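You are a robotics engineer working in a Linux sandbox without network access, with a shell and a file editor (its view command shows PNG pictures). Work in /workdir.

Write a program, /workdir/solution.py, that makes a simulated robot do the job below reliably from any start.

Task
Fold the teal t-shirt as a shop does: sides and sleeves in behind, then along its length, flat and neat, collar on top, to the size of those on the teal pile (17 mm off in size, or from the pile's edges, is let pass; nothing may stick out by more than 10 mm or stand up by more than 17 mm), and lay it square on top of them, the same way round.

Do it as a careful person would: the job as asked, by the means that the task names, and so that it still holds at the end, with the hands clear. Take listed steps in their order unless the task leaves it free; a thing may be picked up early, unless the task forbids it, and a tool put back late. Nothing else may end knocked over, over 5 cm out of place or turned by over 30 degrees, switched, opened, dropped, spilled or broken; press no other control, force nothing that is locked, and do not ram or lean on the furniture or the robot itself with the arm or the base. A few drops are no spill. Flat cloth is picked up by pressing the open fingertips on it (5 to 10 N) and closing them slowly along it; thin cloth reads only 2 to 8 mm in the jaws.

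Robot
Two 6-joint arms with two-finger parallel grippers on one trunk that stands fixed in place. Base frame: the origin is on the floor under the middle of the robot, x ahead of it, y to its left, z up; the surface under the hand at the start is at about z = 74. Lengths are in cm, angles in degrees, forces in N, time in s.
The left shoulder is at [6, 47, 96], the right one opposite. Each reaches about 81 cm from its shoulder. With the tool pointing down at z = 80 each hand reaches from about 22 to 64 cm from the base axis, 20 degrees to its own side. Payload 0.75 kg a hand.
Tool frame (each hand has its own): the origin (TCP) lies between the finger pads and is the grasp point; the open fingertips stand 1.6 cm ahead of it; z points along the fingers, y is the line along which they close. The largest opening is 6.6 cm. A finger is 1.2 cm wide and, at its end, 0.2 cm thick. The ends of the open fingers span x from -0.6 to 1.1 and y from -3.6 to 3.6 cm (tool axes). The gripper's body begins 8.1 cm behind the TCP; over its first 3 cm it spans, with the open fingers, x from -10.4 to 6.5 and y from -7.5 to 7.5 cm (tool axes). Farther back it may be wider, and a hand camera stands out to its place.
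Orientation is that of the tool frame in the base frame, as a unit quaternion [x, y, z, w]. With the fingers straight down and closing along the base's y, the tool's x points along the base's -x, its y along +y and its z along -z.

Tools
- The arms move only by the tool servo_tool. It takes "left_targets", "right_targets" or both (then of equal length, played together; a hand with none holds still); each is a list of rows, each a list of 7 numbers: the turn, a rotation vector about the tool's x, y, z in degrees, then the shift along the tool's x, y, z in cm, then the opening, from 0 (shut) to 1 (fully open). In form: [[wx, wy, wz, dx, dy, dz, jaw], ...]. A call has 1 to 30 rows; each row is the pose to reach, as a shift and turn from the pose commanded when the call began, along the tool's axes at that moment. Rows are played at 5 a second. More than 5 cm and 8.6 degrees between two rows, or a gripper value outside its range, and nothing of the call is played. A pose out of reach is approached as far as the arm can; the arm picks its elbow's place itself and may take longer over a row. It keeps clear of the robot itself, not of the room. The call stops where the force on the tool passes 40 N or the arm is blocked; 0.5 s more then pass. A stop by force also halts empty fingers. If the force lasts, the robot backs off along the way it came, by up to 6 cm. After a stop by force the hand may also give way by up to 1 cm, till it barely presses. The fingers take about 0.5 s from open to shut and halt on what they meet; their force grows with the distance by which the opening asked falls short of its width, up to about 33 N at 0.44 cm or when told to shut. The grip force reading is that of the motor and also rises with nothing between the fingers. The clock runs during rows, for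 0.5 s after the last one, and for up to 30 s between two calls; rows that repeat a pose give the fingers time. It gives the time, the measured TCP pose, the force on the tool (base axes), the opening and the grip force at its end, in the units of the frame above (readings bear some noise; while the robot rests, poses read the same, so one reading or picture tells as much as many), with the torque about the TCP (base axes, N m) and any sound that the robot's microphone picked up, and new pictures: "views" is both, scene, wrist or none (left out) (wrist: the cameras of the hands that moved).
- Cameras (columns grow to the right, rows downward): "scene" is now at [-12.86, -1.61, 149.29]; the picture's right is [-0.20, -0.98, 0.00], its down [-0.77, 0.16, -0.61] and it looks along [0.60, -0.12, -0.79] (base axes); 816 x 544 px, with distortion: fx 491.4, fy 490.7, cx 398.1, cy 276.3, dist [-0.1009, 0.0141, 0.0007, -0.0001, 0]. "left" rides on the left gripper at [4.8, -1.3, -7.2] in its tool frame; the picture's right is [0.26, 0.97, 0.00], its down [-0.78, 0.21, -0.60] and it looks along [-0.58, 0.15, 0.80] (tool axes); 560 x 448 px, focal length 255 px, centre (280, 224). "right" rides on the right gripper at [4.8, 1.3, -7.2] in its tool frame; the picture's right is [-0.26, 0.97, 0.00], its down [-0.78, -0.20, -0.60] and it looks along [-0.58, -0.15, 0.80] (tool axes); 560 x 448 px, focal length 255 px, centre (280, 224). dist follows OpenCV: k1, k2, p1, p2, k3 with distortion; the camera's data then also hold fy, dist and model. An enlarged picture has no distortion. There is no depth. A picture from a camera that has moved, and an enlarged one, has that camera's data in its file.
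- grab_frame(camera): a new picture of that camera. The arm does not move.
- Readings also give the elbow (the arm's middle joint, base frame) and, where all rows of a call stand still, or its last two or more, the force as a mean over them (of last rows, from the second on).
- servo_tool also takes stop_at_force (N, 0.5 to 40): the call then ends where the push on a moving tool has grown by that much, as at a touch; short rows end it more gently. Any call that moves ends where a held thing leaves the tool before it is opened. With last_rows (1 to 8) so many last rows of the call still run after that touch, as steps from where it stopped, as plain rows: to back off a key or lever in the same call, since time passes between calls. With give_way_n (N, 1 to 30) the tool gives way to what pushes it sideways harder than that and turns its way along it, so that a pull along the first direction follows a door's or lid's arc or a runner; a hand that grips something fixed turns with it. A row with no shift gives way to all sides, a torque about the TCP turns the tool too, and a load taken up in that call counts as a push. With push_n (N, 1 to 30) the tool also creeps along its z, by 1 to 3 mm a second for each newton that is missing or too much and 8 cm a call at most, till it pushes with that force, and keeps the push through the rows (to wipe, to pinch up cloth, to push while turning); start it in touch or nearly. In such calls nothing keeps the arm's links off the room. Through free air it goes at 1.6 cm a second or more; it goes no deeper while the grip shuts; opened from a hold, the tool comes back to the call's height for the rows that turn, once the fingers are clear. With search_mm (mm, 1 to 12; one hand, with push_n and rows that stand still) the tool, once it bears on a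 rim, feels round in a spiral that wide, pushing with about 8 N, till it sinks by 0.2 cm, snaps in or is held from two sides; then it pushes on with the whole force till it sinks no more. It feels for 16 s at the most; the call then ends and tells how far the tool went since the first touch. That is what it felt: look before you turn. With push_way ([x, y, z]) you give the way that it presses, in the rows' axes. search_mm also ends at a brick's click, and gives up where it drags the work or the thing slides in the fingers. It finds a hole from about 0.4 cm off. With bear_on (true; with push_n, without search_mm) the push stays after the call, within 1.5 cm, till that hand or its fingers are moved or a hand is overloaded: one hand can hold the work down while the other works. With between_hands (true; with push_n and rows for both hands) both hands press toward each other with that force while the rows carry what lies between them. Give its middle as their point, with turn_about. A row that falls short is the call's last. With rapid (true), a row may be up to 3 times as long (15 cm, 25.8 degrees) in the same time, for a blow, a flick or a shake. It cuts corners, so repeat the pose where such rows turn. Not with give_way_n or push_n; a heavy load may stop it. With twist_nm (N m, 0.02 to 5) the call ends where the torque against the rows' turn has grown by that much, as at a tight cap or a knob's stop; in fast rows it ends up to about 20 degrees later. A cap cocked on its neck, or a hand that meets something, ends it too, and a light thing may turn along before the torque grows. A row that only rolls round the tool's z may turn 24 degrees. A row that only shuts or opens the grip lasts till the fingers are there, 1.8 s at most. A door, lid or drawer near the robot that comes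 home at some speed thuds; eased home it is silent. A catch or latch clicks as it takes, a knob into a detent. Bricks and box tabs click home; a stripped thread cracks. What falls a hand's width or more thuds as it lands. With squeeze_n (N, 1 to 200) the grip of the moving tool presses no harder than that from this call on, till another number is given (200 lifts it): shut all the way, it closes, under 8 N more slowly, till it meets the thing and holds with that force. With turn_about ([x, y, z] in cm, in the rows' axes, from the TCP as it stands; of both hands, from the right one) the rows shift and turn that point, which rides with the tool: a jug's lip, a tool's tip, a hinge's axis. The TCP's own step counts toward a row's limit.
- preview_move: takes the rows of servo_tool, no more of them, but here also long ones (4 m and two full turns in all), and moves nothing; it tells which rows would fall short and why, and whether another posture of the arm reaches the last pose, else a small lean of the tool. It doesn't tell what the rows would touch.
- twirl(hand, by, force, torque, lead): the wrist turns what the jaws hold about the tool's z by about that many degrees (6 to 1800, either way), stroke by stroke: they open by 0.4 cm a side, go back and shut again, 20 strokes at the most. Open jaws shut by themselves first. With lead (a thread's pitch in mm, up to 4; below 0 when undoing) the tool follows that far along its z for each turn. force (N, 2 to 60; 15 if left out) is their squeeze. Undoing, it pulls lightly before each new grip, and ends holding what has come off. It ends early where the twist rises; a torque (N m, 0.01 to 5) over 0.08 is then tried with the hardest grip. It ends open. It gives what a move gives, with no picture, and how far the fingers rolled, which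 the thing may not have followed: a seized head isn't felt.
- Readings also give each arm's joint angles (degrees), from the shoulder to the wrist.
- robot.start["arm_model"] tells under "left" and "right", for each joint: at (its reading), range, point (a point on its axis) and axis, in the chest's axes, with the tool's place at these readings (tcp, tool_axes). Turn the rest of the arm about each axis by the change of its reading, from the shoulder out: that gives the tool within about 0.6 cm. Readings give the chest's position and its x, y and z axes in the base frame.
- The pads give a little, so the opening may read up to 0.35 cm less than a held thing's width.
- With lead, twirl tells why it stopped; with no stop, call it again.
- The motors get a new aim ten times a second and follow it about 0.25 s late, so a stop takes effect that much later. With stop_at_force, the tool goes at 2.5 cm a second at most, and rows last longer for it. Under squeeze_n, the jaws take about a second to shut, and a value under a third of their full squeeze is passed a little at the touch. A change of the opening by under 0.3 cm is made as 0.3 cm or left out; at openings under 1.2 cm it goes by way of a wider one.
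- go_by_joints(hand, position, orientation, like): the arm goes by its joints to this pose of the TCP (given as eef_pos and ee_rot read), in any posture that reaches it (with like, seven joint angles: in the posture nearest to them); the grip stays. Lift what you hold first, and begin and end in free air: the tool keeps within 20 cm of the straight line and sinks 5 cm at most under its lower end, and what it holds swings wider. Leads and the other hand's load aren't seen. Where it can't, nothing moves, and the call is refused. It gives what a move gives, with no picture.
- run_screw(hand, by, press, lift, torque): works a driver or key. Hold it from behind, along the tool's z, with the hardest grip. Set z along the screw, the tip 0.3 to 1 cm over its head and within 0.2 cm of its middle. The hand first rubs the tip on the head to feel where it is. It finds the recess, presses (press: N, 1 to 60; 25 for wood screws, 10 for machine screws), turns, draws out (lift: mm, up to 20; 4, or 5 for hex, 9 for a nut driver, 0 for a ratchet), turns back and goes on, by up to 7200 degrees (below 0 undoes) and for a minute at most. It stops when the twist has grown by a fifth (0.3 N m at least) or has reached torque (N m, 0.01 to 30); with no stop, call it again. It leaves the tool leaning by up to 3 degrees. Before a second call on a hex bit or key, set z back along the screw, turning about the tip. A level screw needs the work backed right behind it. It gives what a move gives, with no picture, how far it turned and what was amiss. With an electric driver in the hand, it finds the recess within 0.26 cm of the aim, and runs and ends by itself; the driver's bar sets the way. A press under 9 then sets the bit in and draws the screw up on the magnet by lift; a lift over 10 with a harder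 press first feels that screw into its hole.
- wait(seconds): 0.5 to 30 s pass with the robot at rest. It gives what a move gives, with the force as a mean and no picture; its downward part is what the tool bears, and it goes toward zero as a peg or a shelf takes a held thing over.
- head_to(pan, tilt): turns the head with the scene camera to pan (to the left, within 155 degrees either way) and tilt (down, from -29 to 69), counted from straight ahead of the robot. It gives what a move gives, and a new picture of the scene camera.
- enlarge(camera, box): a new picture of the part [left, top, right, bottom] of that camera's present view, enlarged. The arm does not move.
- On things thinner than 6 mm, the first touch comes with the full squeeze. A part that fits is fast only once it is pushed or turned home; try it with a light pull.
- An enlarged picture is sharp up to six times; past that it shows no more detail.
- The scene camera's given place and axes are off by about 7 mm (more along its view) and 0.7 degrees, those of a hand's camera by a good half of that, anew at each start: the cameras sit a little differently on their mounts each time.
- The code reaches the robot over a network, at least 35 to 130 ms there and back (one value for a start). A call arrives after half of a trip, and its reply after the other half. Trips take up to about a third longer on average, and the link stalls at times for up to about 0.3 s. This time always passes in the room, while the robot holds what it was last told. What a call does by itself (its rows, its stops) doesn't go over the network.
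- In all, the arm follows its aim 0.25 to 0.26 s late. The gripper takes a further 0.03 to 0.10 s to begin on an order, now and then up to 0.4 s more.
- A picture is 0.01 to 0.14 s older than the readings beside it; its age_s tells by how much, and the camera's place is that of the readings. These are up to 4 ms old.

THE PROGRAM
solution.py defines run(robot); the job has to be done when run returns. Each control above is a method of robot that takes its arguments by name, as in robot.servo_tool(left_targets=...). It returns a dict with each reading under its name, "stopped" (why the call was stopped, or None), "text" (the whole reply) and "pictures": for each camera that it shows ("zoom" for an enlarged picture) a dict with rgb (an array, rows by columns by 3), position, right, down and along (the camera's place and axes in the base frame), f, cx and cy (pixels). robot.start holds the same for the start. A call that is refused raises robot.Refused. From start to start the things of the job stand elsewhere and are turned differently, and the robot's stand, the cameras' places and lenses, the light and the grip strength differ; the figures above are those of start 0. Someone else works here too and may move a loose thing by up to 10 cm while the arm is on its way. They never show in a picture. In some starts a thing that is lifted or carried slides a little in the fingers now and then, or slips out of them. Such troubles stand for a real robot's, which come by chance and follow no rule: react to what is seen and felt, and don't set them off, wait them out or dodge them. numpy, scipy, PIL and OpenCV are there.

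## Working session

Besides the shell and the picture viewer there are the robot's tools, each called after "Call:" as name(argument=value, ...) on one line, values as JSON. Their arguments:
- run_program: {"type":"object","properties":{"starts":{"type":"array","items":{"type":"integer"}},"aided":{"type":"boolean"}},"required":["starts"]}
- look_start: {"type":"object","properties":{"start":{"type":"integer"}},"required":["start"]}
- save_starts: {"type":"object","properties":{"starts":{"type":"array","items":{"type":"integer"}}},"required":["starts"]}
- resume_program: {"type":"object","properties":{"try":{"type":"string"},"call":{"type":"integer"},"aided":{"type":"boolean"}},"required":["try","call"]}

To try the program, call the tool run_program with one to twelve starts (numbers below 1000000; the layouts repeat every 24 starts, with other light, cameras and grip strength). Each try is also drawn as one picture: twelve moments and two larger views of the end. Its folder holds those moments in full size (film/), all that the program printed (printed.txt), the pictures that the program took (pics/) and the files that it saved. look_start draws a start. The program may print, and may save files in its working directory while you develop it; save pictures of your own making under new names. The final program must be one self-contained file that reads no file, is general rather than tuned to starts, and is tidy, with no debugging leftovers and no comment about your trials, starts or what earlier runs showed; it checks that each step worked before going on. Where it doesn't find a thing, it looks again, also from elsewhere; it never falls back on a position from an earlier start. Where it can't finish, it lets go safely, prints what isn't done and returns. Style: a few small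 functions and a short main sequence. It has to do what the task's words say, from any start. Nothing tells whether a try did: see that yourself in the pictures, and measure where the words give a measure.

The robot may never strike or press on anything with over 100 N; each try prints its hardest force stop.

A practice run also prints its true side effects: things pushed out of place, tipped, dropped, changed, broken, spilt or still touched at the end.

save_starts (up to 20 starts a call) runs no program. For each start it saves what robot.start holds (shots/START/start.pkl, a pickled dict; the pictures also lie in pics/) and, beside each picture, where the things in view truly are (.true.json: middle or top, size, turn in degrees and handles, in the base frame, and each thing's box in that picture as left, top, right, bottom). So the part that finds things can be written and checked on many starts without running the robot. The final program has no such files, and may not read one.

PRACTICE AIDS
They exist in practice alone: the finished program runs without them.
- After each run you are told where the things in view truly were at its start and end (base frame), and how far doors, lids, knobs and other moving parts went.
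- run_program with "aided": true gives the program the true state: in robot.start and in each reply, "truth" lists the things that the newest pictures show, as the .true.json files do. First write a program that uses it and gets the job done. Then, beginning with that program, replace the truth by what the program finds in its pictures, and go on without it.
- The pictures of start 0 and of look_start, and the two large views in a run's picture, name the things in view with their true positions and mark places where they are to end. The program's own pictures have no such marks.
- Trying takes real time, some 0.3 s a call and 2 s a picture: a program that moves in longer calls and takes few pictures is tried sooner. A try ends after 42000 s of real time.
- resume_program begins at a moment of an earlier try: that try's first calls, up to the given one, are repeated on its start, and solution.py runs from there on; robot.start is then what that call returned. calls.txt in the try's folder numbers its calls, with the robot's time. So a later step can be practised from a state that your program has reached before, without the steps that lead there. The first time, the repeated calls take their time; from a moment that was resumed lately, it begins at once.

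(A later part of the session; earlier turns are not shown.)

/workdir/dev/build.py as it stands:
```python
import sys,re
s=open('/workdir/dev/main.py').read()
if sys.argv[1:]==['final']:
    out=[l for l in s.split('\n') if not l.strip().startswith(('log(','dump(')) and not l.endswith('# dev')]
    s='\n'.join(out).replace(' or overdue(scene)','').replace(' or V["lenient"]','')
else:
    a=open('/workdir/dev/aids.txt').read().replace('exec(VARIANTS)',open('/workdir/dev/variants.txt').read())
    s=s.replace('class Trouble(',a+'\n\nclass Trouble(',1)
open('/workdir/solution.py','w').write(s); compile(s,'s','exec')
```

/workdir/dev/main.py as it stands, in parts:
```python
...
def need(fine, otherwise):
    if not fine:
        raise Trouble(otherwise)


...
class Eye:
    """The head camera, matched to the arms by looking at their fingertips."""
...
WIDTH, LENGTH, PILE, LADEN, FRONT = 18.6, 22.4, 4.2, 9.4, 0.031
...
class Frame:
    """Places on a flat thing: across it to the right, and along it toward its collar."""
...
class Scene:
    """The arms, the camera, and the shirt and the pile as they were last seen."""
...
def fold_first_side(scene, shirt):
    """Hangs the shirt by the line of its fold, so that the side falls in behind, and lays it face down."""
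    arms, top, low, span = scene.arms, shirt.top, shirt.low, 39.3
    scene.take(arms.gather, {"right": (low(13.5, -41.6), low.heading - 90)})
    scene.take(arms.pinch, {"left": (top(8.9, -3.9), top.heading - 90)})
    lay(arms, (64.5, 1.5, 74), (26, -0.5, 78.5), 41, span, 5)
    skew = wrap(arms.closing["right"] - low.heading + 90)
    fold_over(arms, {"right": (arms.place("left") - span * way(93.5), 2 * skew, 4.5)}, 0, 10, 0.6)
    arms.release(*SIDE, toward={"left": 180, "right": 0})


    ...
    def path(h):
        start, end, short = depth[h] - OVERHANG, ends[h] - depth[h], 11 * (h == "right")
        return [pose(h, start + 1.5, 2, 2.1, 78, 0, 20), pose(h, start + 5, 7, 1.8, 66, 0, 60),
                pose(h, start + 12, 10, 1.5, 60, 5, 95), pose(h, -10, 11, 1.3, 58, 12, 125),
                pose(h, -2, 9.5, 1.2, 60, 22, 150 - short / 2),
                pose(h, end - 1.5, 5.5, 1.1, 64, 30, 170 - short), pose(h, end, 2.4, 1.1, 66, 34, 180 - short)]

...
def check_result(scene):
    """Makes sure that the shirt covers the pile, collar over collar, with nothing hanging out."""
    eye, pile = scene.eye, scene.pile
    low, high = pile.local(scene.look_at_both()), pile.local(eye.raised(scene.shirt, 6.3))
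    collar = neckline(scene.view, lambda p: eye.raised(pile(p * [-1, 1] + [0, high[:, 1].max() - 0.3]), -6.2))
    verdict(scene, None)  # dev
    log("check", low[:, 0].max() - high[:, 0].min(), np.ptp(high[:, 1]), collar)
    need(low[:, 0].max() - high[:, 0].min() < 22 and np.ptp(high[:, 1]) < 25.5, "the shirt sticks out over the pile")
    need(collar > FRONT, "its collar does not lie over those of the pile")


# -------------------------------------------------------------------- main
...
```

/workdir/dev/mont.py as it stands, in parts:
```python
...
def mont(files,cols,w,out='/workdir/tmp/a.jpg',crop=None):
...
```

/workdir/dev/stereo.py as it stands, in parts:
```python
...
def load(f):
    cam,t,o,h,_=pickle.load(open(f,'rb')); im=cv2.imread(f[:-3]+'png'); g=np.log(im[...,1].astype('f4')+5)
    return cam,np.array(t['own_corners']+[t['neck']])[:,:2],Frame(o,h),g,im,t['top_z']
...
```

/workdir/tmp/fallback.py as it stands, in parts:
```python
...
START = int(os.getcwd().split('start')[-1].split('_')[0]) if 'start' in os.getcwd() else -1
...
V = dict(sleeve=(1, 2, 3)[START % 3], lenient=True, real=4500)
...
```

```bash
cd /workdir && sed -i 's/lay(arms, (64.5, 1.5, 74), (26, -0.5, 78.5), 41, span, 5)/lay(arms, (64.5, 0, 74), (26, -2, 78.5), 41, span, 5)/' dev/main.py && python3 dev/build.py && python3 dev/dry.py 1 "held at" | tail -75 | cut -c1-130 && python3 dev/pushsim.py 1 && cat > dev/checktest.py <<'E'
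import sys,glob,pickle,cv2,numpy as np,os
os.chdir('/workdir/tmp'); sys.path.insert(0,'/workdir')
import solution as S; from solution import *
S.verdict=lambda *a:0; S.note=lambda *a:0; S.log=print
for d in sorted(sum((glob.glob(f'/workdir/runs/{r}_*') for r in sys.argv[1:]),[])):
    fs=sorted(glob.glob(d+'/*check_result.pkl'))
    if not fs: continue
    o,t,po,ph,ft=pickle.load(open(fs[-1],'rb')); v=cv2.imread(fs[-1][:-3]+'png')[...,::-1]; st=pickle.load(open(glob.glob(d+'/*_start.pkl')[0],'rb'))
    e=Eye.__new__(Eye); e.error=st[1]; e.scene=dict(position=st[2],right=[0,-1,0],down=[-.77,0,-.64],along=[.64,0,-.77]); e.views=lambda:[v]
    s=Scene.__new__(Scene); s.eye=e; s.pile=Frame(po,ph); print(d[-11:],end=' ')
    try: check_result(s)
    except Trouble as t: print('   ->',t)
E
python3 dev/checktest.py 031 034
```

```text
[3|186] tail off -0.6524210690386685
  t=187.9 | l [ 46.1 -13.9   5.8] lean44 o0.30 | r [ 31.5 -14.    5.8] lean18 o0.30 
  t=188.6 | l [ 46.1 -13.9   5.8] lean44 o0.30 | r [ 31.5 -14.    5.8] lean18 o0.30 
  t=190.3 | l [ 49.1 -13.9  12.8] lean51 o2.97 | r [ 28.5 -14.   12.8] lean18 o2.97 
  t=193.4 | l [24. 64. 38.] lean0 o6.60 | r [ 24. -64.  38.] lean0 o6.60 
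[4|193] strip [41.64 43.8 ] [84.82 44.35 19.27  0.42] True [9.  9.5 9.7 9.9 9.8 9.8 9.9 9.9 9.8 9.7 9.5 9.2 9.1 9.1] [ 8.8 10.7  9
[4|193] look fold_collar_over area 906 top_z None
[4|193] yoke [  0.45 -36.62] -0.27796212707653467 1.0
[4|193] depth {'left': np.float64(6.25), 'right': np.float64(6.75)}
  t=196.7 | l [46.2 21.8  8.5] lean1 o4.80 | r [28.  21.1  9.2] lean40 o4.80 
  t=197.8 | l [46.2 21.8  2.3] lean1 o4.80 | r [28.  21.1  3. ] lean40 o4.80 
  t=198.7 | l [46.2 21.8  0.1] lean1 o4.80 | r [28.  21.1  0.4] lean40 o4.80 !!right PLATE 1.9
  t=200.0 | l [43.7 21.6  0.1] lean1 o0.30 | r [31.2 20.6  0.3] lean42 o0.30 
  t=200.9 | l [43.8 21.7  3.2] lean1 o0.30 | r [30.4 20.8  3.2] lean42 o0.30 
[4|201] held at {'left': array([ 6.74, -6.25]), 'right': array([-6.74, -6.75])}
  t=207.4 | l [ 47.  -14.8   6.6] lean47 o0.30 | r [ 30.3 -14.2   6.6] lean41 o0.30 !!left PILE 1.2
  t=208.1 | l [ 47.  -14.8   6.6] lean47 o0.30 | r [ 30.3 -14.2   6.6] lean41 o0.30 !!left PILE 1.2
  t=209.8 | l [ 49.6 -14.7  13.6] lean53 o2.97 | r [ 27.7 -14.3  13.6] lean41 o2.97 !!left PILE 0.5
  t=212.5 | l [24. 64. 38.] lean0 o6.60 | r [ 24. -64.  38.] lean0 o6.60 
  t=215.4 | r [31.2  0.2 13.4] lean0 o2.64 
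  t=216.5 | r [31.2  0.2  7.2] lean0 o2.64 
  t=217.4 | r [31.2  0.2  4.8] lean0 o2.64 
  t=218.3 | r [31.2  0.2 10.8] lean0 o2.64 
  t=219.6 | r [45.2  0.7 13.4] lean16 o2.64 
  t=220.7 | r [45.2  0.7  7.2] lean14 o2.64 
  t=221.6 | r [45.2  0.7  4.5] lean14 o2.64 
  t=222.5 | r [45.2  0.7 10.5] lean14 o2.64 
  t=223.6 | r [43.9 -5.2 13.4] lean0 o2.64 
  t=224.7 | r [43.9 -5.2  7.2] lean0 o2.64 
  t=225.6 | r [43.9 -5.2  4.7] lean0 o2.64 
  t=226.5 | r [43.9 -5.2 10.7] lean0 o2.64 
  t=227.8 | r [32.4 -5.5 13.4] lean0 o2.64 
  t=228.9 | r [32.4 -5.5  7.2] lean0 o2.64 
  t=229.8 | r [32.4 -5.5  4.9] lean0 o2.64 
  t=230.7 | r [32.4 -5.5 10.9] lean0 o2.64 
  t=232.0 | r [38.2  0.5 13.4] lean1 o2.64 
  t=233.1 | r [38.2  0.5  7.2] lean0 o2.64 
  t=234.0 | r [38.2  0.5  4.7] lean0 o2.64 
  t=234.9 | r [38.2  0.5 10.7] lean0 o2.64 
  t=236.2 | r [ 44.6 -10.6  13.4] lean0 o2.64 
  t=237.3 | r [ 44.6 -10.6   7.2] lean0 o2.64 
  t=238.2 | r [ 44.6 -10.6   4.8] lean0 o2.64 
  t=239.1 | r [ 44.6 -10.6  10.8] lean0 o2.64 
  t=240.4 | r [ 32.6 -11.   13.4] lean0 o2.64 
  t=241.5 | r [ 32.6 -11.    7.2] lean0 o2.64 
  t=242.4 | r [ 32.6 -11.    4.9] lean0 o2.64 
  t=243.3 | r [ 32.6 -11.   10.9] lean0 o2.64 
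  t=244.4 | r [38.4 -5.8 13.4] lean0 o2.64 
  t=245.5 | r [38.4 -5.8  7.2] lean0 o2.64 
  t=246.4 | r [38.4 -5.8  4.8] lean0 o2.64 
  t=247.3 | r [38.4 -5.8 10.8] lean0 o2.64 
  t=250.0 | r [ 24. -64.  38.] lean0 o6.60 
  t=252.3 | r [ 36.6 -11.1  32. ] lean6 o6.60 
  t=254.6 | r [ 24. -64.  38.] lean0 o6.60 
[4|255] strip [41.64 43.8 ] [84.82 44.35 19.27  0.42] True [9.  9.5 9.7 9.9 9.8 9.8 9.9 9.9 9.8 9.7 9.5 9.2 9.1 9.1] [ 8.8 10.7  9
[5|255] pile [38.16 -9.01] -88.3 off 6.37 [ 1.   0.  15.   1.1]
  t=257.3 | l [35.4  5.2 10.3] lean18 o5.61 
  t=258.8 | l [35.4  3.2  0.3] lean18 o5.61 
  t=261.5 | l [ 35.1 -14.3   0.4] lean28 o5.61 
  t=262.4 | l [ 34.4 -11.9   0.3] lean20 o5.61 
  t=265.5 | l [24. 64. 38.] lean0 o6.60 
[5|266] expect [ 40.76 -23.78] -71.8
[5|266] strip [41.64 43.8 ] [84.82 44.35 19.27  0.42] True [9.  9.5 9.7 9.9 9.8 9.8 9.9 9.9 9.8 9.7 9.5 9.2 9.1 9.1] [ 8.8 10.7  9
[5|266] pile [ 40.47 -23.66] -71.1 off 6.17 [-1.  90.  15.   2.2]
  t=267.2 | r [ 29.2 -31.6  11.1] lean10 o5.61 
  t=268.7 | r [ 31.1 -30.9   1.2] lean16 o5.61 
  t=271.4 | r [ 49.7 -25.    0.3] lean18 o5.61 
  t=272.1 | r [ 48.2 -26.9   0.4] lean18 o5.61 
  t=274.4 | r [ 24. -64.  38.] lean0 o6.60 
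[5|274] expect [ 52.69 -14.96] -38.1
[5|274] strip [41.64 43.8 ] [84.82 44.35 19.27  0.42] True [9.  9.5 9.7 9.9 9.8 9.8 9.9 9.9 9.8 9.7 9.5 9.2 9.1 9.1] [ 8.8 10.7  9
[5|274] pile [ 52.92 -14.87] -37.0 off 0.80 None
  t=276.5 | r [ 50.4 -16.6  32. ] lean12 o6.60 
  t=278.6 | r [ 24. -64.  38.] lean0 o6.60 

22 (52.6, -20.5, 31) L0/12/0.0>(39,-23,-93) R0/22/2.2>(47,-45,-44) R90/2/2.7>(49,-43,-40) R90/22/2.7>(52,-21,7) R270/2/2.7>(54,-24,12) R90/2/2.7>(54,-21,15) off 1.2 -16
mean 3.0416666666666665 max 6 bad 0 s/plan 0.30479816867880627
031_start84 check 19.329252953659832 23.682033545342215 0.07370620475334111
031_start85 check 20.160227842174983 23.220984957380967 0.07374617172979278
031_start86 check 20.316809777051397 23.741079263025483 0.06836200772301682
031_start87 check 20.184903465040456 23.687556112640436 0.014339490812726842
   -> its collar does not lie over those of the pile
031_start88 check 18.801125997250267 23.845432354352987 0.07924285972483772
031_start90 check 20.094760866869514 25.01610033286788 0.04379016259410428
031_start91 check 21.452971668103345 24.135129043514866 0.074667187217386
031_start93 check 21.45073863360014 23.571631401149624 0.02288909347392935
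   -> its collar does not lie over those of the pile
34_start100 check 19.310668228903012 23.69279767886053 0.07452515591730038
34_start102 check 19.47010547396895 23.734473655598634 0.07284563569366241
34_start103 check 21.091324607627094 23.5663150953663 0.0711638671410939
34_start104 check 19.872379512090546 23.914274721166777 0.07397156058224656
34_start105 check 18.987199162881332 23.567341644690497 0.07265211688736425
34_start107 check 20.23217046350456 23.144501254889633 0.07565728554835498
034_start97 check 19.464764719697804 22.836218579693462 0.0679028656015975
034_start98 check 20.66095296713584 22.855192024621502 0.07451508882122276
```

```bash
cd /workdir && python3 - <<'E'
s=open('dev/main.py').read()
s=s.replace('''    need(collar > FRONT, "its collar does not lie over those of the pile")
''','''    need(collar > FRONT, "its collar does not lie over those of the pile")
    need(not V.pop("redo", 0), "FORCED redo")  # dev
''')
open('dev/main.py','w').write(s)
open('dev/variants.txt','a').write("V['redo'] = START in (108, 113)\n")
E
python3 dev/build.py && cp dev/main.py dev/main_035.py
```

```text
(no output)
```

Call:
run_program(starts=[108,109,110,111,112,113,114,115,116,117,118,119], aided=true)

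```text
start 108: the program ran to its end; ended at 691 s after 378 calls; force stops 0; side effects: none; picture: runs/035_start108/film.png
truly, at the start (base frame, cm): teal t-shirt middle [43.4, -5.4, 76.2], its own corners (two of the hem, then the upper outer ends) [[38.3, -7.5, 74.3], [43.9, -4.9, 74.2], [46.5, -11.8, 74.1], [39.5, 6.2, 74.1]], the middle of its top edge [48.2, -2.1, 74.2], 22% lying open; folded teal t-shirt middle [49.0, -25.5, 77.1], turned -102.0 degrees; folded teal t-shirt middle [50.0, -25.7, 75.0], turned -104.0 degrees
truly, at the end (base frame, cm): teal t-shirt middle [47.1, -24.3, 79.4], its own corners (two of the hem, then the upper outer ends) [[55.9, -25.3, 79.3], [53.6, -31.8, 78.8], [45.5, -21.8, 78.8], [48.3, -20.8, 79.4]], the middle of its top edge [58.0, -28.9, 79.0], 30% lying open
truly, parts that move: brown carton back top flap turns from 90 (shut) to 0 (open) degrees: 0 at the start, 0 to 0 on the way, 0 at the end; brown carton right wall turns from 90 (shut) to 0 (open) degrees: 2 at the start, 2 to 2 on the way, 2 at the end; brown carton right bottom flap turns from 90 (shut) to 0 (open) degrees: -0 at the start, -0 to -0 on the way, -0 at the end
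The shirt is not folded onto the pile: its collar does not lie over those of the pile.

start 109: the program ran to its end; ended at 592 s after 350 calls; force stops 1, the hardest at 40 N; side effects: none; picture: runs/035_start109/film.png
truly, at the start (base frame, cm): teal t-shirt middle [49.9, 5.8, 76.2], its own corners (two of the hem, then the upper outer ends) [[44.5, 4.6, 74.3], [50.5, 6.3, 74.2], [51.8, -1.0, 74.1], [48.1, 18.0, 74.2]], the middle of its top edge [55.2, 8.2, 74.2], 22% lying open; folded teal t-shirt middle [55.5, -23.8, 77.1], turned -102.0 degrees; folded teal t-shirt middle [56.5, -24.0, 75.0], turned -105.0 degrees
truly, at the end (base frame, cm): teal t-shirt middle [41.1, 17.1, 74.8], its own corners (two of the hem, then the upper outer ends) [[44.2, -5.3, 74.2], [31.7, -3.1, 74.6], [42.1, 29.3, 74.8], [60.7, 20.2, 74.2]], the middle of its top edge [43.4, 33.5, 74.2], 69% lying open
The shirt is not folded onto the pile: the shirt does not lie flat.

start 110: the program ran to its end; ended at 343 s after 221 calls; force stops 0; side effects: none; picture: runs/035_start110/film.png
truly, at the start (base frame, cm): teal t-shirt middle [44.1, -0.5, 76.2], its own corners (two of the hem, then the upper outer ends) [[39.9, -4.3, 74.3], [44.3, 0.1, 74.2], [49.1, -5.5, 74.1], [36.4, 9.1, 74.2]], the middle of its top edge [47.4, 4.2, 74.2], 22% lying open; folded teal t-shirt middle [44.9, -25.2, 77.1], turned -104.0 degrees; folded teal t-shirt middle [45.9, -25.3, 75.0], turned -106.0 degrees
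truly, at the end (base frame, cm): teal t-shirt middle [42.6, -26.4, 79.3], its own corners (two of the hem, then the upper outer ends) [[52.3, -26.3, 79.2], [48.4, -32.4, 78.8], [39.7, -25.5, 78.7], [43.0, -21.6, 79.7]], the middle of its top edge [53.6, -32.7, 77.9], 32% lying open
The shirt lies folded on the pile.

start 111: the program ran to its end; ended at 360 s after 226 calls; force stops 0; side effects: none; picture: runs/035_start111/film.png
truly, at the start (base frame, cm): teal t-shirt middle [55.7, 6.9, 76.2], its own corners (two of the hem, then the upper outer ends) [[52.0, 2.7, 74.3], [55.8, 7.6, 74.2], [61.2, 2.5, 74.1], [47.0, 15.6, 74.2]], the middle of its top edge [58.5, 11.9, 74.2], 22% lying open; folded teal t-shirt middle [54.7, -14.6, 77.1], turned -118.0 degrees; folded teal t-shirt middle [55.6, -14.3, 75.0], turned -121.0 degrees
truly, at the end (base frame, cm): teal t-shirt middle [52.6, -13.2, 79.3], its own corners (two of the hem, then the upper outer ends) [[62.2, -13.4, 79.2], [58.8, -20.4, 78.8], [49.7, -12.6, 78.7], [49.0, -8.0, 79.3]], the middle of its top edge [64.9, -17.6, 78.3], 30% lying open
The shirt lies folded on the pile.

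start 112: the program ran to its end; ended at 637 s after 350 calls; force stops 1, the hardest at 40 N; side effects: none; picture: runs/035_start112/film.png
truly, at the start (base frame, cm): teal t-shirt middle [42.4, 6.3, 76.2], its own corners (two of the hem, then the upper outer ends) [[37.3, 4.2, 74.3], [42.9, 6.8, 74.2], [45.4, -0.1, 74.1], [38.6, 18.0, 74.1]], the middle of its top edge [47.2, 9.6, 74.2], 22% lying open; folded teal t-shirt middle [40.9, -31.3, 77.1], turned -84.0 degrees; folded teal t-shirt middle [42.0, -30.4, 75.0], turned -86.0 degrees
truly, at the end (base frame, cm): teal t-shirt middle [39.8, 18.2, 74.8], its own corners (two of the hem, then the upper outer ends) [[30.1, -5.6, 74.4], [49.1, 14.4, 74.2], [31.0, 44.3, 75.4], [54.6, 3.8, 74.2]], the middle of its top edge [50.9, 29.1, 74.2], 58% lying open
The shirt is not folded onto the pile: the shirt does not open.

start 113: the program ran to its end; ended at 636 s after 369 calls; force stops 0; side effects: none; picture: runs/035_start113/film.png
truly, at the start (base frame, cm): teal t-shirt middle [46.7, 12.3, 76.2], its own corners (two of the hem, then the upper outer ends) [[41.4, 10.7, 74.3], [47.2, 12.8, 74.2], [49.1, 5.7, 74.1], [44.0, 24.3, 74.1]], the middle of its top edge [51.8, 15.1, 74.2], 22% lying open; folded teal t-shirt middle [47.5, -25.6, 77.1], turned -104.0 degrees; folded teal t-shirt middle [48.5, -25.6, 75.0], turned -107.0 degrees
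truly, at the end (base frame, cm): teal t-shirt middle [38.0, 16.7, 75.1], its own corners (two of the hem, then the upper outer ends) [[33.8, 2.0, 75.7], [26.6, -0.3, 74.4], [26.4, 33.6, 75.0], [50.6, 12.8, 74.1]], the middle of its top edge [43.2, 32.4, 74.4], 53% lying open
The shirt is not folded onto the pile: the shirt does not open.

start 114: the program ran to its end; ended at 413 s after 219 calls; force stops 1, the hardest at 40 N; side effects: none; picture: runs/035_start114/film.png
truly, at the start (base frame, cm): teal t-shirt middle [46.6, 13.3, 76.2], its own corners (two of the hem, then the upper outer ends) [[42.3, 9.8, 74.3], [46.9, 13.9, 74.2], [51.3, 8.0, 74.1], [39.6, 23.4, 74.2]], the middle of its top edge [50.2, 17.8, 74.2], 22% lying open; folded teal t-shirt middle [52.2, -17.7, 77.1], turned -102.0 degrees; folded teal t-shirt middle [53.2, -17.8, 75.0], turned -105.0 degrees
truly, at the end (base frame, cm): teal t-shirt middle [34.2, 16.7, 74.9], its own corners (two of the hem, then the upper outer ends) [[31.0, 44.8, 74.6], [50.2, 24.7, 75.0], [33.0, -3.0, 74.5], [47.0, 17.9, 74.1]], the middle of its top edge [29.1, 0.1, 74.1], 48% lying open
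The shirt is not folded onto the pile: the shirt does not open.

start 115: the program ran to its end; ended at 359 s after 239 calls; force stops 0; side effects: none; picture: runs/035_start115/film.png
truly, at the start (base frame, cm): teal t-shirt middle [51.6, 6.7, 76.2], its own corners (two of the hem, then the upper outer ends) [[47.0, 3.5, 74.3], [51.9, 7.4, 74.2], [56.0, 1.3, 74.1], [45.1, 17.2, 74.2]], the middle of its top edge [55.4, 11.1, 74.2], 22% lying open; folded teal t-shirt middle [43.9, -29.6, 77.1], turned -101.0 degrees; folded teal t-shirt middle [44.9, -29.9, 75.0], turned -103.0 degrees
truly, at the end (base frame, cm): teal t-shirt middle [42.0, -28.8, 79.3], its own corners (two of the hem, then the upper outer ends) [[51.2, -25.7, 79.1], [49.8, -32.6, 78.8], [40.5, -29.1, 78.6], [39.1, -26.0, 79.0]], the middle of its top edge [54.9, -29.8, 78.0], 30% lying open
The shirt lies folded on the pile.

start 116: the program ran to its end; ended at 456 s after 243 calls; force stops 0; side effects: none; picture: runs/035_start116/film.png
truly, at the start (base frame, cm): teal t-shirt middle [46.8, -10.6, 76.2], its own corners (two of the hem, then the upper outer ends) [[41.9, -13.3, 74.3], [47.2, -10.0, 74.2], [50.5, -16.6, 74.1], [41.7, 0.6, 74.1]], the middle of its top edge [51.2, -6.8, 74.2], 22% lying open; folded teal t-shirt middle [41.0, -39.8, 77.1], turned -89.0 degrees; folded teal t-shirt middle [42.0, -39.4, 75.0], turned -91.0 degrees
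truly, at the end (base frame, cm): teal t-shirt middle [40.3, 19.0, 74.8], its own corners (two of the hem, then the upper outer ends) [[35.5, 6.1, 74.2], [30.6, 0.6, 77.5], [42.9, 30.5, 74.9], [64.5, 21.3, 74.5]], the middle of its top edge [44.5, 36.7, 74.5], 63% lying open; brown carton right bottom flap middle [27.8, 85.0, 74.5], turned to -0.0 degrees (shut 90.0, open 0.0); brown carton back bottom flap middle [27.4, 88.0, 75.1], turned to 0.0 degrees (shut 90.0, open 0.0)
truly, parts that move: brown carton right bottom flap turns from 90 (shut) to 0 (open) degrees: -0 at the start, -0 to -0 on the way, -0 at the end; brown carton back bottom flap turns from 90 (shut) to 0 (open) degrees: 0 at the start, 0 to 0 on the way, 0 at the end; brown carton right wall turns from 90 (shut) to 0 (open) degrees: 2 at the start, 2 to 2 on the way, 2 at the end; brown carton back top flap turns from 90 (shut) to 0 (open) degrees: 0 at the start, 0 to 0 on the way, 0 at the end; brown carton back wall turns from 90 (shut) to 0 (open) degrees: 178 at the start, 178 to 178 on the way, 178 at the end
The shirt is not folded onto the pile: the shirt does not lie flat.

start 117: the program ran to its end; ended at 400 s after 207 calls; force stops 0; side effects: none; picture: runs/035_start117/film.png
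truly, at the start (base frame, cm): teal t-shirt middle [45.4, -3.2, 76.2], its own corners (two of the hem, then the upper outer ends) [[40.5, -5.8, 74.3], [45.8, -2.6, 74.2], [49.0, -9.3, 74.1], [40.5, 8.0, 74.2]], the middle of its top edge [49.8, 0.5, 74.2], 22% lying open; folded teal t-shirt middle [42.4, -45.6, 77.1], turned -118.0 degrees; folded teal t-shirt middle [43.3, -45.2, 75.0], turned -121.0 degrees
truly, at the end (base frame, cm): teal t-shirt middle [35.4, 18.4, 75.5], its own corners (two of the hem, then the upper outer ends) [[51.5, 22.7, 74.5], [31.8, 37.5, 75.4], [30.6, 37.4, 77.4], [32.9, 1.1, 77.9]], the middle of its top edge [34.6, 11.6, 77.4], 43% lying open; folded teal t-shirt middle [42.0, -45.4, 77.1], turned -122.0 degrees; brown carton right bottom flap middle [22.8, 85.0, 74.5], turned to -0.0 degrees (shut 90.0, open 0.0)
truly, parts that move: brown carton right bottom flap turns from 90 (shut) to 0 (open) degrees: -0 at the start, -0 to -0 on the way, -0 at the end; brown carton right wall turns from 90 (shut) to 0 (open) degrees: 2 at the start, 2 to 2 on the way, 2 at the end; brown carton back top flap turns from 90 (shut) to 0 (open) degrees: 0 at the start, 0 to 0 on the way, 0 at the end; brown carton back wall turns from 90 (shut) to 0 (open) degrees: 178 at the start, 178 to 178 on the way, 178 at the end; brown carton back bottom flap turns from 90 (shut) to 0 (open) degrees: 0 at the start, 0 to 0 on the way, 0 at the end
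The shirt is not folded onto the pile: the shirt does not open.

start 118: the program ran to its end; ended at 608 s after 315 calls; force stops 2, the hardest at 49 N; side effects: none; picture: runs/035_start118/film.png
truly, at the start (base frame, cm): teal t-shirt middle [39.5, 7.6, 76.2], its own corners (two of the hem, then the upper outer ends) [[34.1, 6.1, 74.3], [40.0, 8.1, 74.2], [41.8, 0.9, 74.1], [37.0, 19.6, 74.1]], the middle of its top edge [44.6, 10.3, 74.2], 22% lying open; folded teal t-shirt middle [52.6, -20.5, 77.1], turned -59.0 degrees; folded teal t-shirt middle [53.2, -20.0, 75.0], turned -62.0 degrees
truly, at the end (base frame, cm): teal t-shirt middle [35.1, 21.5, 75.1], its own corners (two of the hem, then the upper outer ends) [[33.9, 15.1, 74.2], [28.5, -3.2, 75.5], [53.1, 9.4, 74.4], [32.9, 46.2, 74.8]], the middle of its top edge [44.5, 34.4, 74.2], 54% lying open
truly, parts that move: brown carton right wall turns from 90 (shut) to 0 (open) degrees: 2 at the start, 2 to 2 on the way, 2 at the end
The shirt is not folded onto the pile: the shirt does not open.

start 119: the program ran to its end; ended at 569 s after 286 calls; force stops 0; side effects: none; picture: runs/035_start119/film.png
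truly, at the start (base frame, cm): teal t-shirt middle [47.3, 6.5, 76.2], its own corners (two of the hem, then the upper outer ends) [[41.9, 4.9, 74.3], [47.8, 7.0, 74.2], [49.6, -0.2, 74.1], [44.7, 18.5, 74.1]], the middle of its top edge [52.4, 9.2, 74.2], 22% lying open; folded teal t-shirt middle [41.6, -23.8, 77.1], turned -120.0 degrees; folded teal t-shirt middle [42.4, -23.5, 75.0], turned -122.0 degrees
truly, at the end (base frame, cm): teal t-shirt middle [40.5, 17.9, 75.0], its own corners (two of the hem, then the upper outer ends) [[47.9, 26.4, 76.0], [33.9, 38.8, 76.4], [61.5, 24.2, 74.3], [29.8, -2.7, 76.8]], the middle of its top edge [46.4, 3.0, 74.2], 61% lying open
truly, parts that move: brown carton right wall turns from 90 (shut) to 0 (open) degrees: 2 at the start, 2 to 2 on the way, 2 at the end
The shirt is not folded onto the pile: the shirt does not open.
```

```bash
cd /workdir; for s in 108 109 110 111 112 113 114 115 116 117 118 119; do echo "=== $s"; grep "TROUBLE\|diag\|\] flat\|\] strip\|MISS\|check \|MOVED" runs/035_start$s/log.txt | grep -v "\] look" | cut -c1-135; done
```

```text
=== 108
[2119|123] diag [41.62 39.76] 50.994289862026 0.8292682926829268 642.08499688149 -125
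[3157|173] diag [42.68 39.33] 26.936116558007217 0.13414634146341464 420.41999657632914 130
[4490|225] diag [40.96 37.57] 52.334567398845714 0.4146341463414634 578.6500007629447 -125
[6034|280] diag [46.14 32.38] 63.33240043955306 0.36585365853658536 564.4499918460883 130
[6034|280] TROUBLE the shirt does not open
[7585|332] diag [39.28 38.82] 50.76875500757281 0.4634146341463415 520.5600022339672 -125
[8786|382] diag [38.63 38.72] 51.125587250085886 0.5 462.145003275863 130
[9790|430] diag [53.31 35.34] 41.51401099158641 0.9878048780487805 833.2000021457748 -125
[10194|452] flat [44.27 42.75] [84.37 74.31 78.34  0.98  1.    1.  ] [-5.28 -0.76] face 0.067 umin -14.5 True False
[10858|486] flat [41.02 39.47] [88.42 90.97 88.42  0.98  1.    1.  ] [0.89 0.98] face 0.015 umin -9.2 True True
[11215|510] strip [40.1  39.69] [88.39 43.37 17.56  0.35] True [8.2 8.7 8.7 8.8 9.1 9.  9.1 9.1 9.  8.8 8.6 8.5 8.2 8.1] [9.3 9.2 8.9 8
[11349|523] strip [38.26 51.57] [90.25 43.51 17.7   0.19] True [8.2 8.9 8.9 8.9 8.9 8.9 9.  9.  8.9 8.9 8.8 8.7 8.5 8.3] [9.1 9.2 8.9 8
[13094|635] check 19.846485940696287 22.578343068960127 0.012808573631686401
[13094|635] TROUBLE its collar does not lie over those of the pile
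=== 109
[2287|121] diag [50.91 36.06] 36.43643469299358 0.9878048780487805 834.3849904084216 -125
[2959|142] flat [44.06 39.74] [83.01 69.29 80.01  1.    1.    1.  ] [-4.29  0.28] face 0.074 umin -13.9 True False
[3524|175] flat [41.6  39.26] [88.59 88.06 85.93  0.98  1.    1.  ] [-0.16 -0.21] face 0.011 umin -9.7 True True
[4006|199] strip [39.43 39.18] [88.87 43.28 18.51  0.36] True [8.  8.7 9.2 9.5 9.5 9.5 9.6 9.5 9.5 9.3 9.1 8.9 8.9 9.1] [9.3 9.3 9.3 9.
[4172|211] strip [37.86 51.04] [88.99 43.56 18.38  0.29] True [8.1 8.6 9.1 9.3 9.4 9.4 9.5 9.4 9.5 9.3 9.1 8.9 8.8 9. ] [9.3 9.2 9.2 9.
[6555|310] check 18.482498611150007 22.972240221156262 0.013509721167424322
[6555|310] TROUBLE its collar does not lie over those of the pile
[8284|382] diag [60.25 47.6 ] 19.782576511239057 0.25609756097560976 826.9350006484956 130
[8403|395] MISS ['left']
[9477|438] diag [44.83 31.4 ] 43.62498146366174 0.7682926829268293 661.6950078058167 -125
[10325|484] diag [52.91 33.52] 37.26298959718856 0.975609756097561 922.134997715927 130
[10907|510] flat [43.63 38.42] [81.88 66.65 74.11  1.    0.9   1.  ] [-5.93  1.12] face 0.010 umin -13.1 True False
[11214|532] flat [44.81 40.87] [82.3  78.05 68.25  0.98  0.72  0.95] [-1.1   6.72] face 0.017 umin -13.2 True False
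[11544|557] flat [43.16 36.31] [ 74.39 102.11  67.02   0.9    0.9    1.  ] [4.91 8.23] face 0.006 umin -9.8 False False
[11544|557] TROUBLE the shirt does not lie flat
=== 110
[1891|114] diag [51.94 36.17] 33.59068947089373 0.9878048780487805 847.0800005865012 -125
[2535|140] flat [44.95 40.23] [80.17 77.8  77.87  1.    1.    0.97] [-1.81 -0.26] face 0.063 umin -13.3 True False
[3414|177] flat [40.81 39.75] [87.92 90.4  65.95  0.98  0.97  0.88] [ 0.36 -0.29] face 0.009 umin -9.2 True True
[3744|197] strip [39.51 39.72] [88.02 44.04 18.93  0.17] True [8.8 9.4 9.5 9.5 9.6 9.6 9.6 9.6 9.5 9.4 9.4 9.5 9.4 8.8] [10.   9.5  9.5
[3864|210] strip [38.06 51.63] [89.55 44.36 18.84  0.13] True [8.9 9.4 9.5 9.4 9.5 9.5 9.5 9.4 9.4 9.3 9.4 9.5 9.5 9.1] [9.9 9.4 9.3 9.
[6108|309] check 20.090270661578483 23.233540161477773 0.07524936606267796
=== 111
[2029|126] diag [49.78 36.39] 37.10873269979938 1.0 828.6950023460327 -125
[2520|148] flat [43.53 39.75] [81.1  61.29 74.16  0.98  1.    1.  ] [-10.22   1.45] face 0.064 umin -12.9 True False
[3340|186] flat [40.81 39.78] [91.37 93.52 88.81  1.    0.97  1.  ] [-0.45 -0.  ] face 0.008 umin -10.2 True True
[3709|206] strip [37.88 39.79] [92.39 43.41 17.58  0.64] True [7.6 8.4 8.7 8.8 8.8 9.1 9.2 9.3 9.1 8.8 8.7 8.6 8.4 8.3] [8.4 8.9 9.  8.
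[3859|220] strip [37.82 51.25] [90.45 43.69 17.7   0.33] True [7.6 8.4 8.8 8.8 8.8 8.9 9.1 9.2 9.1 8.8 8.8 8.8 8.8 8.7] [8.1 8.7 8.9 8.
[6430|326] check 18.765929818526935 23.394438713011134 0.06832167402013575
=== 112
[2168|129] diag [50.11 37.21] 39.90331219286483 0.975609756097561 831.654996819475 -125
[2922|154] flat [44.24 40.58] [83.53 62.56 78.85  1.    1.    0.95] [-9.17  1.33] face 0.069 umin -13.5 True False
[3638|193] flat [41.99 38.26] [85.99 87.72 84.04  0.95  1.    1.  ] [-0.09  0.67] face 0.013 umin -9.1 True True
[3971|214] strip [41.45 37.77] [83.44 42.39 17.69  0.37] True [8.3 8.7 8.8 8.9 9.  9.  9.1 9.1 9.  8.8 8.7 8.6 8.3 8.3] [9.  8.9 8.8 8.
[4169|228] strip [37.72 49.9 ] [90.08 42.72 17.83  0.3 ] True [8.2 8.6 8.8 8.9 9.1 9.2 9.2 9.2 9.2 9.1 8.8 8.5 8.3 8.3] [9.  9.  8.9 8.
[4414|254] MISS ['left']
[7177|347] check 19.004267905614398 23.642278160023547 0.017412263904409517
[7177|347] TROUBLE its collar does not lie over those of the pile
[9223|428] diag [41.55 40.06] 42.871310456135824 0.5365853658536586 465.13999372482476 -125
[10410|485] diag [49.27 38.91] 15.335997089969347 0.5609756097560976 456.62500145434797 130
[11444|540] diag [50.06 27.34] 29.767198502884998 0.9146341463414634 580.2399997240195 -125
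[12312|598] diag [51.45 30.27] 30.784908999020825 0.9634146341463414 653.8099904560881 130
[12312|598] TROUBLE the shirt does not open
=== 113
[1677|114] diag [57.35 32.55] 25.93210341607658 0.7439024390243902 1071.6200173425746 35
[2544|160] diag [48.44 32.4 ] 39.53333679928519 1.0 715.7999934434929 -125
[3283|185] flat [44.24 36.25] [69.64 58.95 65.49  0.98  1.    0.97] [-5.26  0.9 ] face 0.008 umin -10.9 True False
[3658|207] flat [44.64 40.57] [83.61 86.34 81.59  0.86  1.    1.  ] [-0.64  1.15] face 0.067 umin -14.1 True False
[4430|243] flat [41.89 39.43] [85.   88.42 81.2   0.98  1.    1.  ] [0.49 1.06] face 0.008 umin -8.6 True True
[4793|262] strip [40.69 39.41] [85.35 43.15 18.53  0.27] True [8.2 8.8 9.2 9.2 9.3 9.4 9.4 9.4 9.4 9.3 9.3 9.3 9.2 9.1] [9.2 9.  9.1 9.
[4966|275] strip [37.93 50.75] [89.53 43.38 18.27  0.24] True [8.2 8.7 9.  9.1 9.2 9.3 9.3 9.3 9.3 9.3 9.2 9.1 9.2 9.2] [8.9 8.8 9.1 9.
[7060|377] check 19.488503122333945 23.6668527429589 0.011925611774883363
[7060|377] TROUBLE its collar does not lie over those of the pile
[8473|447] diag [40.09 34.54] 34.9205905933343 0.6463414634146342 479.0649965858438 -125
[9626|495] diag [38.35 32.61] 34.329669067045764 0.7560975609756098 389.76999472855687 130
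[10859|553] diag [45.44 40.63] 20.458352047073593 0.43902439024390244 386.12000723361007 -125
[11585|600] diag [44.12 39.07] 49.843528748834345 0.47560975609756095 610.1849964046246 130
[11585|600] TROUBLE the shirt does not open
=== 114
[1932|118] diag [49.76 36.64] 37.66975532956705 1.0 834.7850040340136 -125
[2430|140] flat [44.8  39.23] [82.19 55.28 77.81  0.98  1.    0.97] [-11.51   2.64] face 0.077 umin -14.4 True False
[3281|178] flat [42.03 38.88] [85.22 87.48 90.24  0.98  1.    0.65] [1.65 0.33] face 0.013 umin -8.4 True False
[3281|178] TROUBLE the first side is not folded neatly
[4171|221] diag [43.18 37.88] 34.303957284568526 0.7439024390243902 449.17999865532147 -125
[5417|273] diag [43.65 42.61] 46.441952902793226 0.7195121951219512 714.6050067257722 130
[6729|320] diag [39.34 35.33] 35.65120305444593 0.5 262.26000102996386 -125
[8126|368] diag [36.74 40.12] 55.19863287315899 0.5121951219512195 536.6950011062654 130
[8126|368] TROUBLE the shirt does not open
=== 115
[1956|117] diag [50.73 36.  ] 41.96779349901108 0.9634146341463414 878.4250023603663 -125
[2413|138] flat [43.96 40.85] [79.48 68.98 75.77  1.    1.    0.97] [-5.21 -0.56] face 0.071 umin -12.0 True False
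[3122|170] flat [40.88 40.03] [86.62 91.25 87.51  0.98  0.97  0.95] [1.74 0.36] face 0.009 umin -9.5 True True
[3226|180] MISS ['left']
[3696|202] strip [39.43 40.19] [86.75 44.15 17.94  0.26] True [7.8 8.7 8.9 9.  9.1 9.1 9.2 9.2 9.1 9.1 9.2 9.  8.4 8.2] [9.3 9.1 9.  9.
[3824|215] strip [37.88 51.9 ] [89.93 44.33 17.85  0.27] True [7.7 8.4 8.7 8.9 9.  9.1 9.1 9.1 9.1 9.1 9.2 9.  8.6 8.1] [9.2 8.9 8.9 9.
[5948|315] check 19.746448727804868 23.322549609325954 0.0724980279134979
=== 116
[2011|134] diag [49.16 37.78] 40.09122408509172 0.975609756097561 830.065009675026 -125
[2533|156] flat [42.75 41.9 ] [87.21 93.82 82.58  0.98  0.72  0.97] [-3.86  9.59] face 0.064 umin -14.1 False False
[2533|156] TROUBLE the shirt does not lie flat
[3557|198] diag [47.46 25.27] 48.35596375089492 0.7560975609756098 744.4549992666449 -125
[4985|252] diag [48.97 30.11] 35.88831795010817 0.5853658536585366 662.839994894173 130
[6379|303] diag [60.66 46.37] 20.51659264757235 0.2926829268292683 796.6850169444147 130
[7356|348] diag [43.59 33.02] 33.84647868221488 0.6097560975609756 592.9299938154195 -125
[7356|348] TROUBLE the shirt does not open
[8390|396] diag [53.55 33.16] 36.819396415821586 0.9634146341463414 865.2949945497453 -125
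[9236|422] flat [45.54 38.05] [72.95 93.84 68.58  0.98  0.5   1.  ] [-7.94 10.62] face 0.007 umin -12.3 False False
[9236|422] TROUBLE the shirt does not lie flat
=== 117
[2254|139] diag [51.11 36.91] 38.706557712516265 1.0 862.9800025176874 -125
[2995|165] flat [45.29 40.19] [80.03 89.66 71.92  0.98  0.55  1.  ] [-9.84  7.43] face 0.071 umin -12.9 False False
[2995|165] TROUBLE the shirt does not lie flat
[3873|211] diag [38.42 29.41] 58.3242978626469 0.2682926829268293 488.18500217438395 -125
[5375|268] diag [41.44 38.87] 51.75434198082604 0.8048780487804879 667.8300159168311 130
[6589|316] diag [40.08 30.74] 36.735622910902535 0.5975609756097561 450.7250028371923 -125
[7748|365] diag [43.8  31.19] 46.90809922782034 0.35365853658536583 501.9049961519345 130
[7748|365] TROUBLE the shirt does not open
=== 118
[2009|139] diag [39.99 39.73] 51.11235331458785 0.7439024390243902 631.3100113534811 -125
[3196|193] diag [43.99 37.82] 23.183227964998757 0.1951219512195122 466.10500714302634 130
[4088|242] diag [53.74 38.26] 33.38579015826681 0.24390243902439024 694.2050093126345 130
[5114|290] diag [47.7  35.47] 33.51611507743257 0.9878048780487805 680.119985728255 -125
[5114|290] TROUBLE the shirt does not open
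[6176|338] diag [49.87 36.33] 35.77317054888408 0.9878048780487805 820.9450003552604 -125
[6885|364] flat [43.13 39.41] [79.62 96.25 75.86  1.    0.5   0.97] [-5.25  8.62] face 0.073 umin -13.7 False False
[6885|364] TROUBLE the shirt does not lie flat
[8080|411] diag [47.05 29.45] 38.64412119072517 0.975609756097561 622.1700022148916 -125
[9202|461] diag [47.82 25.74] 26.210473323188232 0.7073170731707317 487.3150045769846 130
[10178|517] diag [59.82 31.85] 21.463304033061654 0.7317073170731707 1013.039994058619 35
[10974|563] diag [45.61 34.63] 38.45665755846681 1.0 694.9399966096739 -125
[10974|563] TROUBLE the shirt does not open
=== 119
[2013|116] diag [38.44 39.8 ] 51.54449837845229 0.6829268292682927 601.805000395796 -125
[2969|163] diag [44.6  37.99] 20.925471510974354 0.21951219512195122 486.95999855040736 130
[4125|212] diag [37.32 39.99] 55.36809462178197 0.4024390243902439 721.1700027990405 -125
[5666|269] diag [59.74 28.95] 18.765946289250422 0.7317073170731707 1010.8499993085752 35
[5666|269] TROUBLE the shirt does not open
[6665|317] diag [51.5  35.91] 38.17581400634346 0.9878048780487805 793.3549995374742 -125
[7390|342] flat [45.55 39.03] [73.7  34.84 70.99  1.    0.7   1.  ] [-13.29   7.85] face 0.016 umin -12.4 False False
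[7390|342] TROUBLE the shirt does not lie flat
[8324|385] diag [48.63 31.7 ] 32.75119489752027 0.7560975609756098 647.7199997711195 -125
[9346|434] diag [51.81 33.19] 36.11000451850271 0.7682926829268293 772.9799941253727 130
[10369|484] diag [36.42 38.9 ] 55.71794002815533 0.6219512195121951 569.1199995565398 -125
[11273|533] diag [44.39 35.61] 47.39440624389014 0.45121951219512196 757.4149969076814 130
[11273|533] TROUBLE the shirt does not open
```

```bash
cd /workdir && for s in 108 109 110 111 112 113 115; do echo "=== $s"; grep "PAT\|TRUE" runs/035_start$s/log.txt | grep -v "station" | cut -c1-170 | head -11; done; python3 - <<'E'
import glob,cv2,numpy as np,sys
sys.path.insert(0,'dev'); from mont import mont
fs=[]
for s in (108,109,112,113,110,111,115):
    z=sorted(glob.glob(f'runs/035_start{s}/*z_laid.png')); fs+=z[:2]
mont(fs,4,480)
E
```

```text
=== 108
[11656|557] 36_z_drawn TRUE 80.4 [[8.0, -32.9], [8.2, 7.3], [-8.5, 7.0], [-7.9, -33.1]] [  0.65 -33.75] [[-2.3, 6.9], [3.3, 6.5], [-4.7, -22.4], [5.2, -25.1]]
[12230|585] 37_z_laid TRUE 83.3 [[8.7, 7.1], [-9.7, 9.3], [-9.2, -10.8], [9.4, -10.1]] [-0.24  9.84] [[-2.6, 7.0], [4.0, 6.8], [-2.2, -4.0], [-4.5, -2.2]]
[12328|592] PAT (-5.5, -3.5) 83.2
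[12422|597] PAT (6, -3.5) 83.0
[12522|602] PAT (7, -9.3) 82.2
[12671|608] PAT (-7, -9.3) 82.1
[12782|614] PAT (0, -9.3) 82.1
[12890|620] PAT (-6, 2) 82.0
[12981|626] PAT (6, 2) 82.0
[13085|632] PAT (0, -3) 82.0
[13094|635] 39_z_laid TRUE 82.0 [[8.9, 7.2], [-9.6, 9.1], [-8.9, -10.8], [8.4, -11.4]] [ 0.06 10.14] [[-2.5, 7.0], [4.3, 7.1], [-2.1, -3.9], [-4.1, -1.8]]
=== 109
[4732|243] 18_z_drawn TRUE 80.6 [[9.0, 6.7], [-7.6, 8.2], [-8.5, -33.4], [7.8, -32.7]] [ -1.93 -33.78] [[-1.8, 7.3], [3.9, 6.5], [-3.7, -21.5], [4.2, -22.2]]
[5412|264] 19_z_laid TRUE 82.1 [[9.7, 9.4], [-5.6, 12.6], [-9.2, -9.5], [10.3, -10.4]] [ 0.26 12.05] [[-1.9, 7.3], [4.5, 6.7], [3.6, -4.4], [-1.5, -4.4]]
[5556|272] PAT (7, -9.3) 82.0
[5656|276] PAT (-7, -9.3) 82.1
[5808|281] PAT (-5.5, -3.5) 81.8
[5989|286] PAT (6, -3.5) 81.7
[6124|291] PAT (0, -9.3) 81.6
[6270|297] PAT (-6, 2) 81.6
[6438|303] PAT (6, 2) 81.6
[6533|307] PAT (0, -3) 81.7
[6555|310] 21_z_laid TRUE 81.7 [[9.7, 9.9], [-6.5, 12.5], [-8.2, -9.1], [10.6, -9.8]] [-0.05 12.34] [[-2.2, 7.6], [4.4, 7.3], [3.8, -3.9], [-1.2, -4.4]]
=== 110
[4373|242] 18_z_drawn TRUE 80.1 [[8.3, -32.9], [8.1, 7.7], [-9.1, 8.2], [-8.9, -32.5]] [ -0.57 -34.  ] [[-4.4, 7.9], [2.5, 7.2], [-4.3, -21.2], [3.5, -23.8]]
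[5077|264] 19_z_laid TRUE 82.2 [[9.0, 9.0], [-9.5, 10.1], [-10.3, -10.2], [9.1, -10.5]] [-0.14 11.51] [[-4.9, 7.7], [2.4, 7.1], [0.1, -4.1], [-4.9, -2.9]]
[5202|270] PAT (-5.5, -3.5) 82.2
[5394|276] PAT (6, -3.5) 81.7
[5500|280] PAT (7, -9.3) 81.7
[5590|285] PAT (-7, -9.3) 81.7
[5713|290] PAT (0, -9.3) 81.7
[5805|295] PAT (-6, 2) 81.6
[5938|301] PAT (6, 2) 81.6
[6092|306] PAT (0, -3) 81.6
[6108|309] 21_z_laid TRUE 81.6 [[9.8, -10.3], [9.2, 9.2], [-9.5, 10.0], [-9.8, -10.3]] [-0.02 11.91] [[-5.0, 7.7], [2.3, 7.2], [0.5, -3.6], [-4.6, -2.6]]
=== 111
[4424|254] 18_z_drawn TRUE 80.5 [[7.0, -33.5], [8.6, 6.8], [-9.1, 7.7], [-6.4, -35.8]] [ -1.48 -34.58] [[-3.2, 7.5], [3.7, 6.1], [-3.1, -21.1], [5.2, -23.6]]
[5424|281] 19_z_laid TRUE 81.8 [[6.9, 9.7], [-5.5, 12.8], [-9.7, -10.2], [9.6, -11.2]] [-0.89 11.23] [[-3.5, 7.1], [4.0, 6.5], [0.3, -4.9], [-3.5, -7.1]]
[5528|288] PAT (7, -9.3) 81.8
[5685|293] PAT (-7, -9.3) 81.7
[5824|298] PAT (-5.5, -3.5) 81.5
[5939|303] PAT (6, -3.5) 81.4
[6093|308] PAT (0, -9.3) 81.5
[6197|313] PAT (-6, 2) 81.4
[6304|318] PAT (6, 2) 81.4
[6410|323] PAT (0, -3) 81.4
[6430|326] 21_z_laid TRUE 81.4 [[9.9, -11.0], [7.6, 9.4], [-5.7, 12.7], [-9.3, -10.3]] [-0.99 11.22] [[-3.6, 7.2], [4.1, 6.9], [0.7, -4.6], [-3.2, -7.0]]
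=== 112
[5059|273] 18_z_drawn TRUE 80.7 [[7.2, -33.5], [7.4, 6.9], [-8.0, 6.2], [-7.8, -33.7]] [ -1.5  -34.19] [[-3.7, 7.4], [3.0, 5.8], [-5.5, -22.0], [2.9, -23.0]]
[5891|297] 19_z_laid TRUE 82.2 [[8.9, 9.4], [-7.2, 11.0], [-8.4, -10.2], [9.9, -10.7]] [ 0.2  12.11] [[-3.1, 7.1], [3.1, 5.7], [1.0, -3.3], [-4.3, -3.5]]
[6051|304] PAT (-5.5, -3.5) 81.8
[6269|310] PAT (6, -3.5) 81.8
[6462|316] PAT (7, -9.3) 81.7
[6597|321] PAT (-7, -9.3) 81.5
[6716|326] PAT (0, -9.3) 81.5
[6837|332] PAT (-6, 2) 81.5
[7010|338] PAT (6, 2) 81.5
[7160|344] PAT (0, -3) 81.5
[7177|347] 21_z_laid TRUE 81.5 [[9.4, 9.2], [-6.8, 10.9], [-8.8, -9.6], [10.0, -10.9]] [ 0.6  12.11] [[-2.8, 7.1], [3.3, 5.9], [1.4, -3.1], [-4.3, -3.5]]
=== 113
[5457|308] 22_z_drawn TRUE 80.3 [[9.0, -32.8], [9.3, 6.0], [-8.3, 6.7], [-6.5, -34.1]] [ -0.29 -34.59] [[-6.0, 6.3], [3.8, 6.7], [-2.9, -22.4], [3.6, -24.4]]
[6078|330] 23_z_laid TRUE 82.0 [[10.0, 8.8], [-9.3, 9.5], [-9.9, -10.2], [10.2, -10.6]] [-0.09 11.31] [[-6.7, 6.2], [4.2, 6.5], [3.4, -5.2], [-6.6, -2.5]]
[6210|337] PAT (7, -9.3) 82.0
[6368|343] PAT (-7, -9.3) 81.9
[6473|347] PAT (-5.5, -3.5) 81.8
[6616|353] PAT (6, -3.5) 81.7
[6719|358] PAT (0, -9.3) 81.8
[6844|364] PAT (-6, 2) 81.4
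[6956|369] PAT (6, 2) 81.4
[7047|374] PAT (0, -3) 81.4
[7060|377] 25_z_laid TRUE 81.4 [[10.7, 8.3], [-8.8, 9.6], [-9.8, -10.1], [9.7, -11.2]] [ 0.21 11.51] [[-6.7, 6.3], [4.3, 6.5], [3.4, -4.9], [-6.4, -2.4]]
=== 115
[4272|247] 18_z_drawn TRUE 80.5 [[7.6, -32.8], [7.1, 7.8], [-9.5, 7.9], [-5.9, -35.2]] [ -0.88 -34.26] [[-4.2, 7.9], [2.3, 7.0], [-4.8, -21.7], [5.2, -22.9]]
[4928|269] 19_z_laid TRUE 82.2 [[8.4, -10.1], [8.1, 9.8], [-9.0, 10.5], [-9.7, -10.3]] [-1.58 11.74] [[-4.6, 7.9], [2.3, 7.0], [-0.5, -2.5], [-3.6, -4.4]]
[5057|276] PAT (7, -9.3) 82.0
[5181|281] PAT (-7, -9.3) 81.8
[5306|285] PAT (-5.5, -3.5) 81.7
[5437|291] PAT (6, -3.5) 81.7
[5591|297] PAT (0, -9.3) 81.7
[5722|302] PAT (-6, 2) 81.4
[5847|308] PAT (6, 2) 81.4
[5930|313] PAT (0, -3) 81.4
[5948|315] 21_z_laid TRUE 81.4 [[8.6, -10.3], [7.7, 10.4], [-8.4, 10.4], [-9.2, -10.4]] [-1.08 11.94] [[-4.7, 7.9], [2.3, 7.1], [-0.3, -2.5], [-3.2, -4.1]]
```

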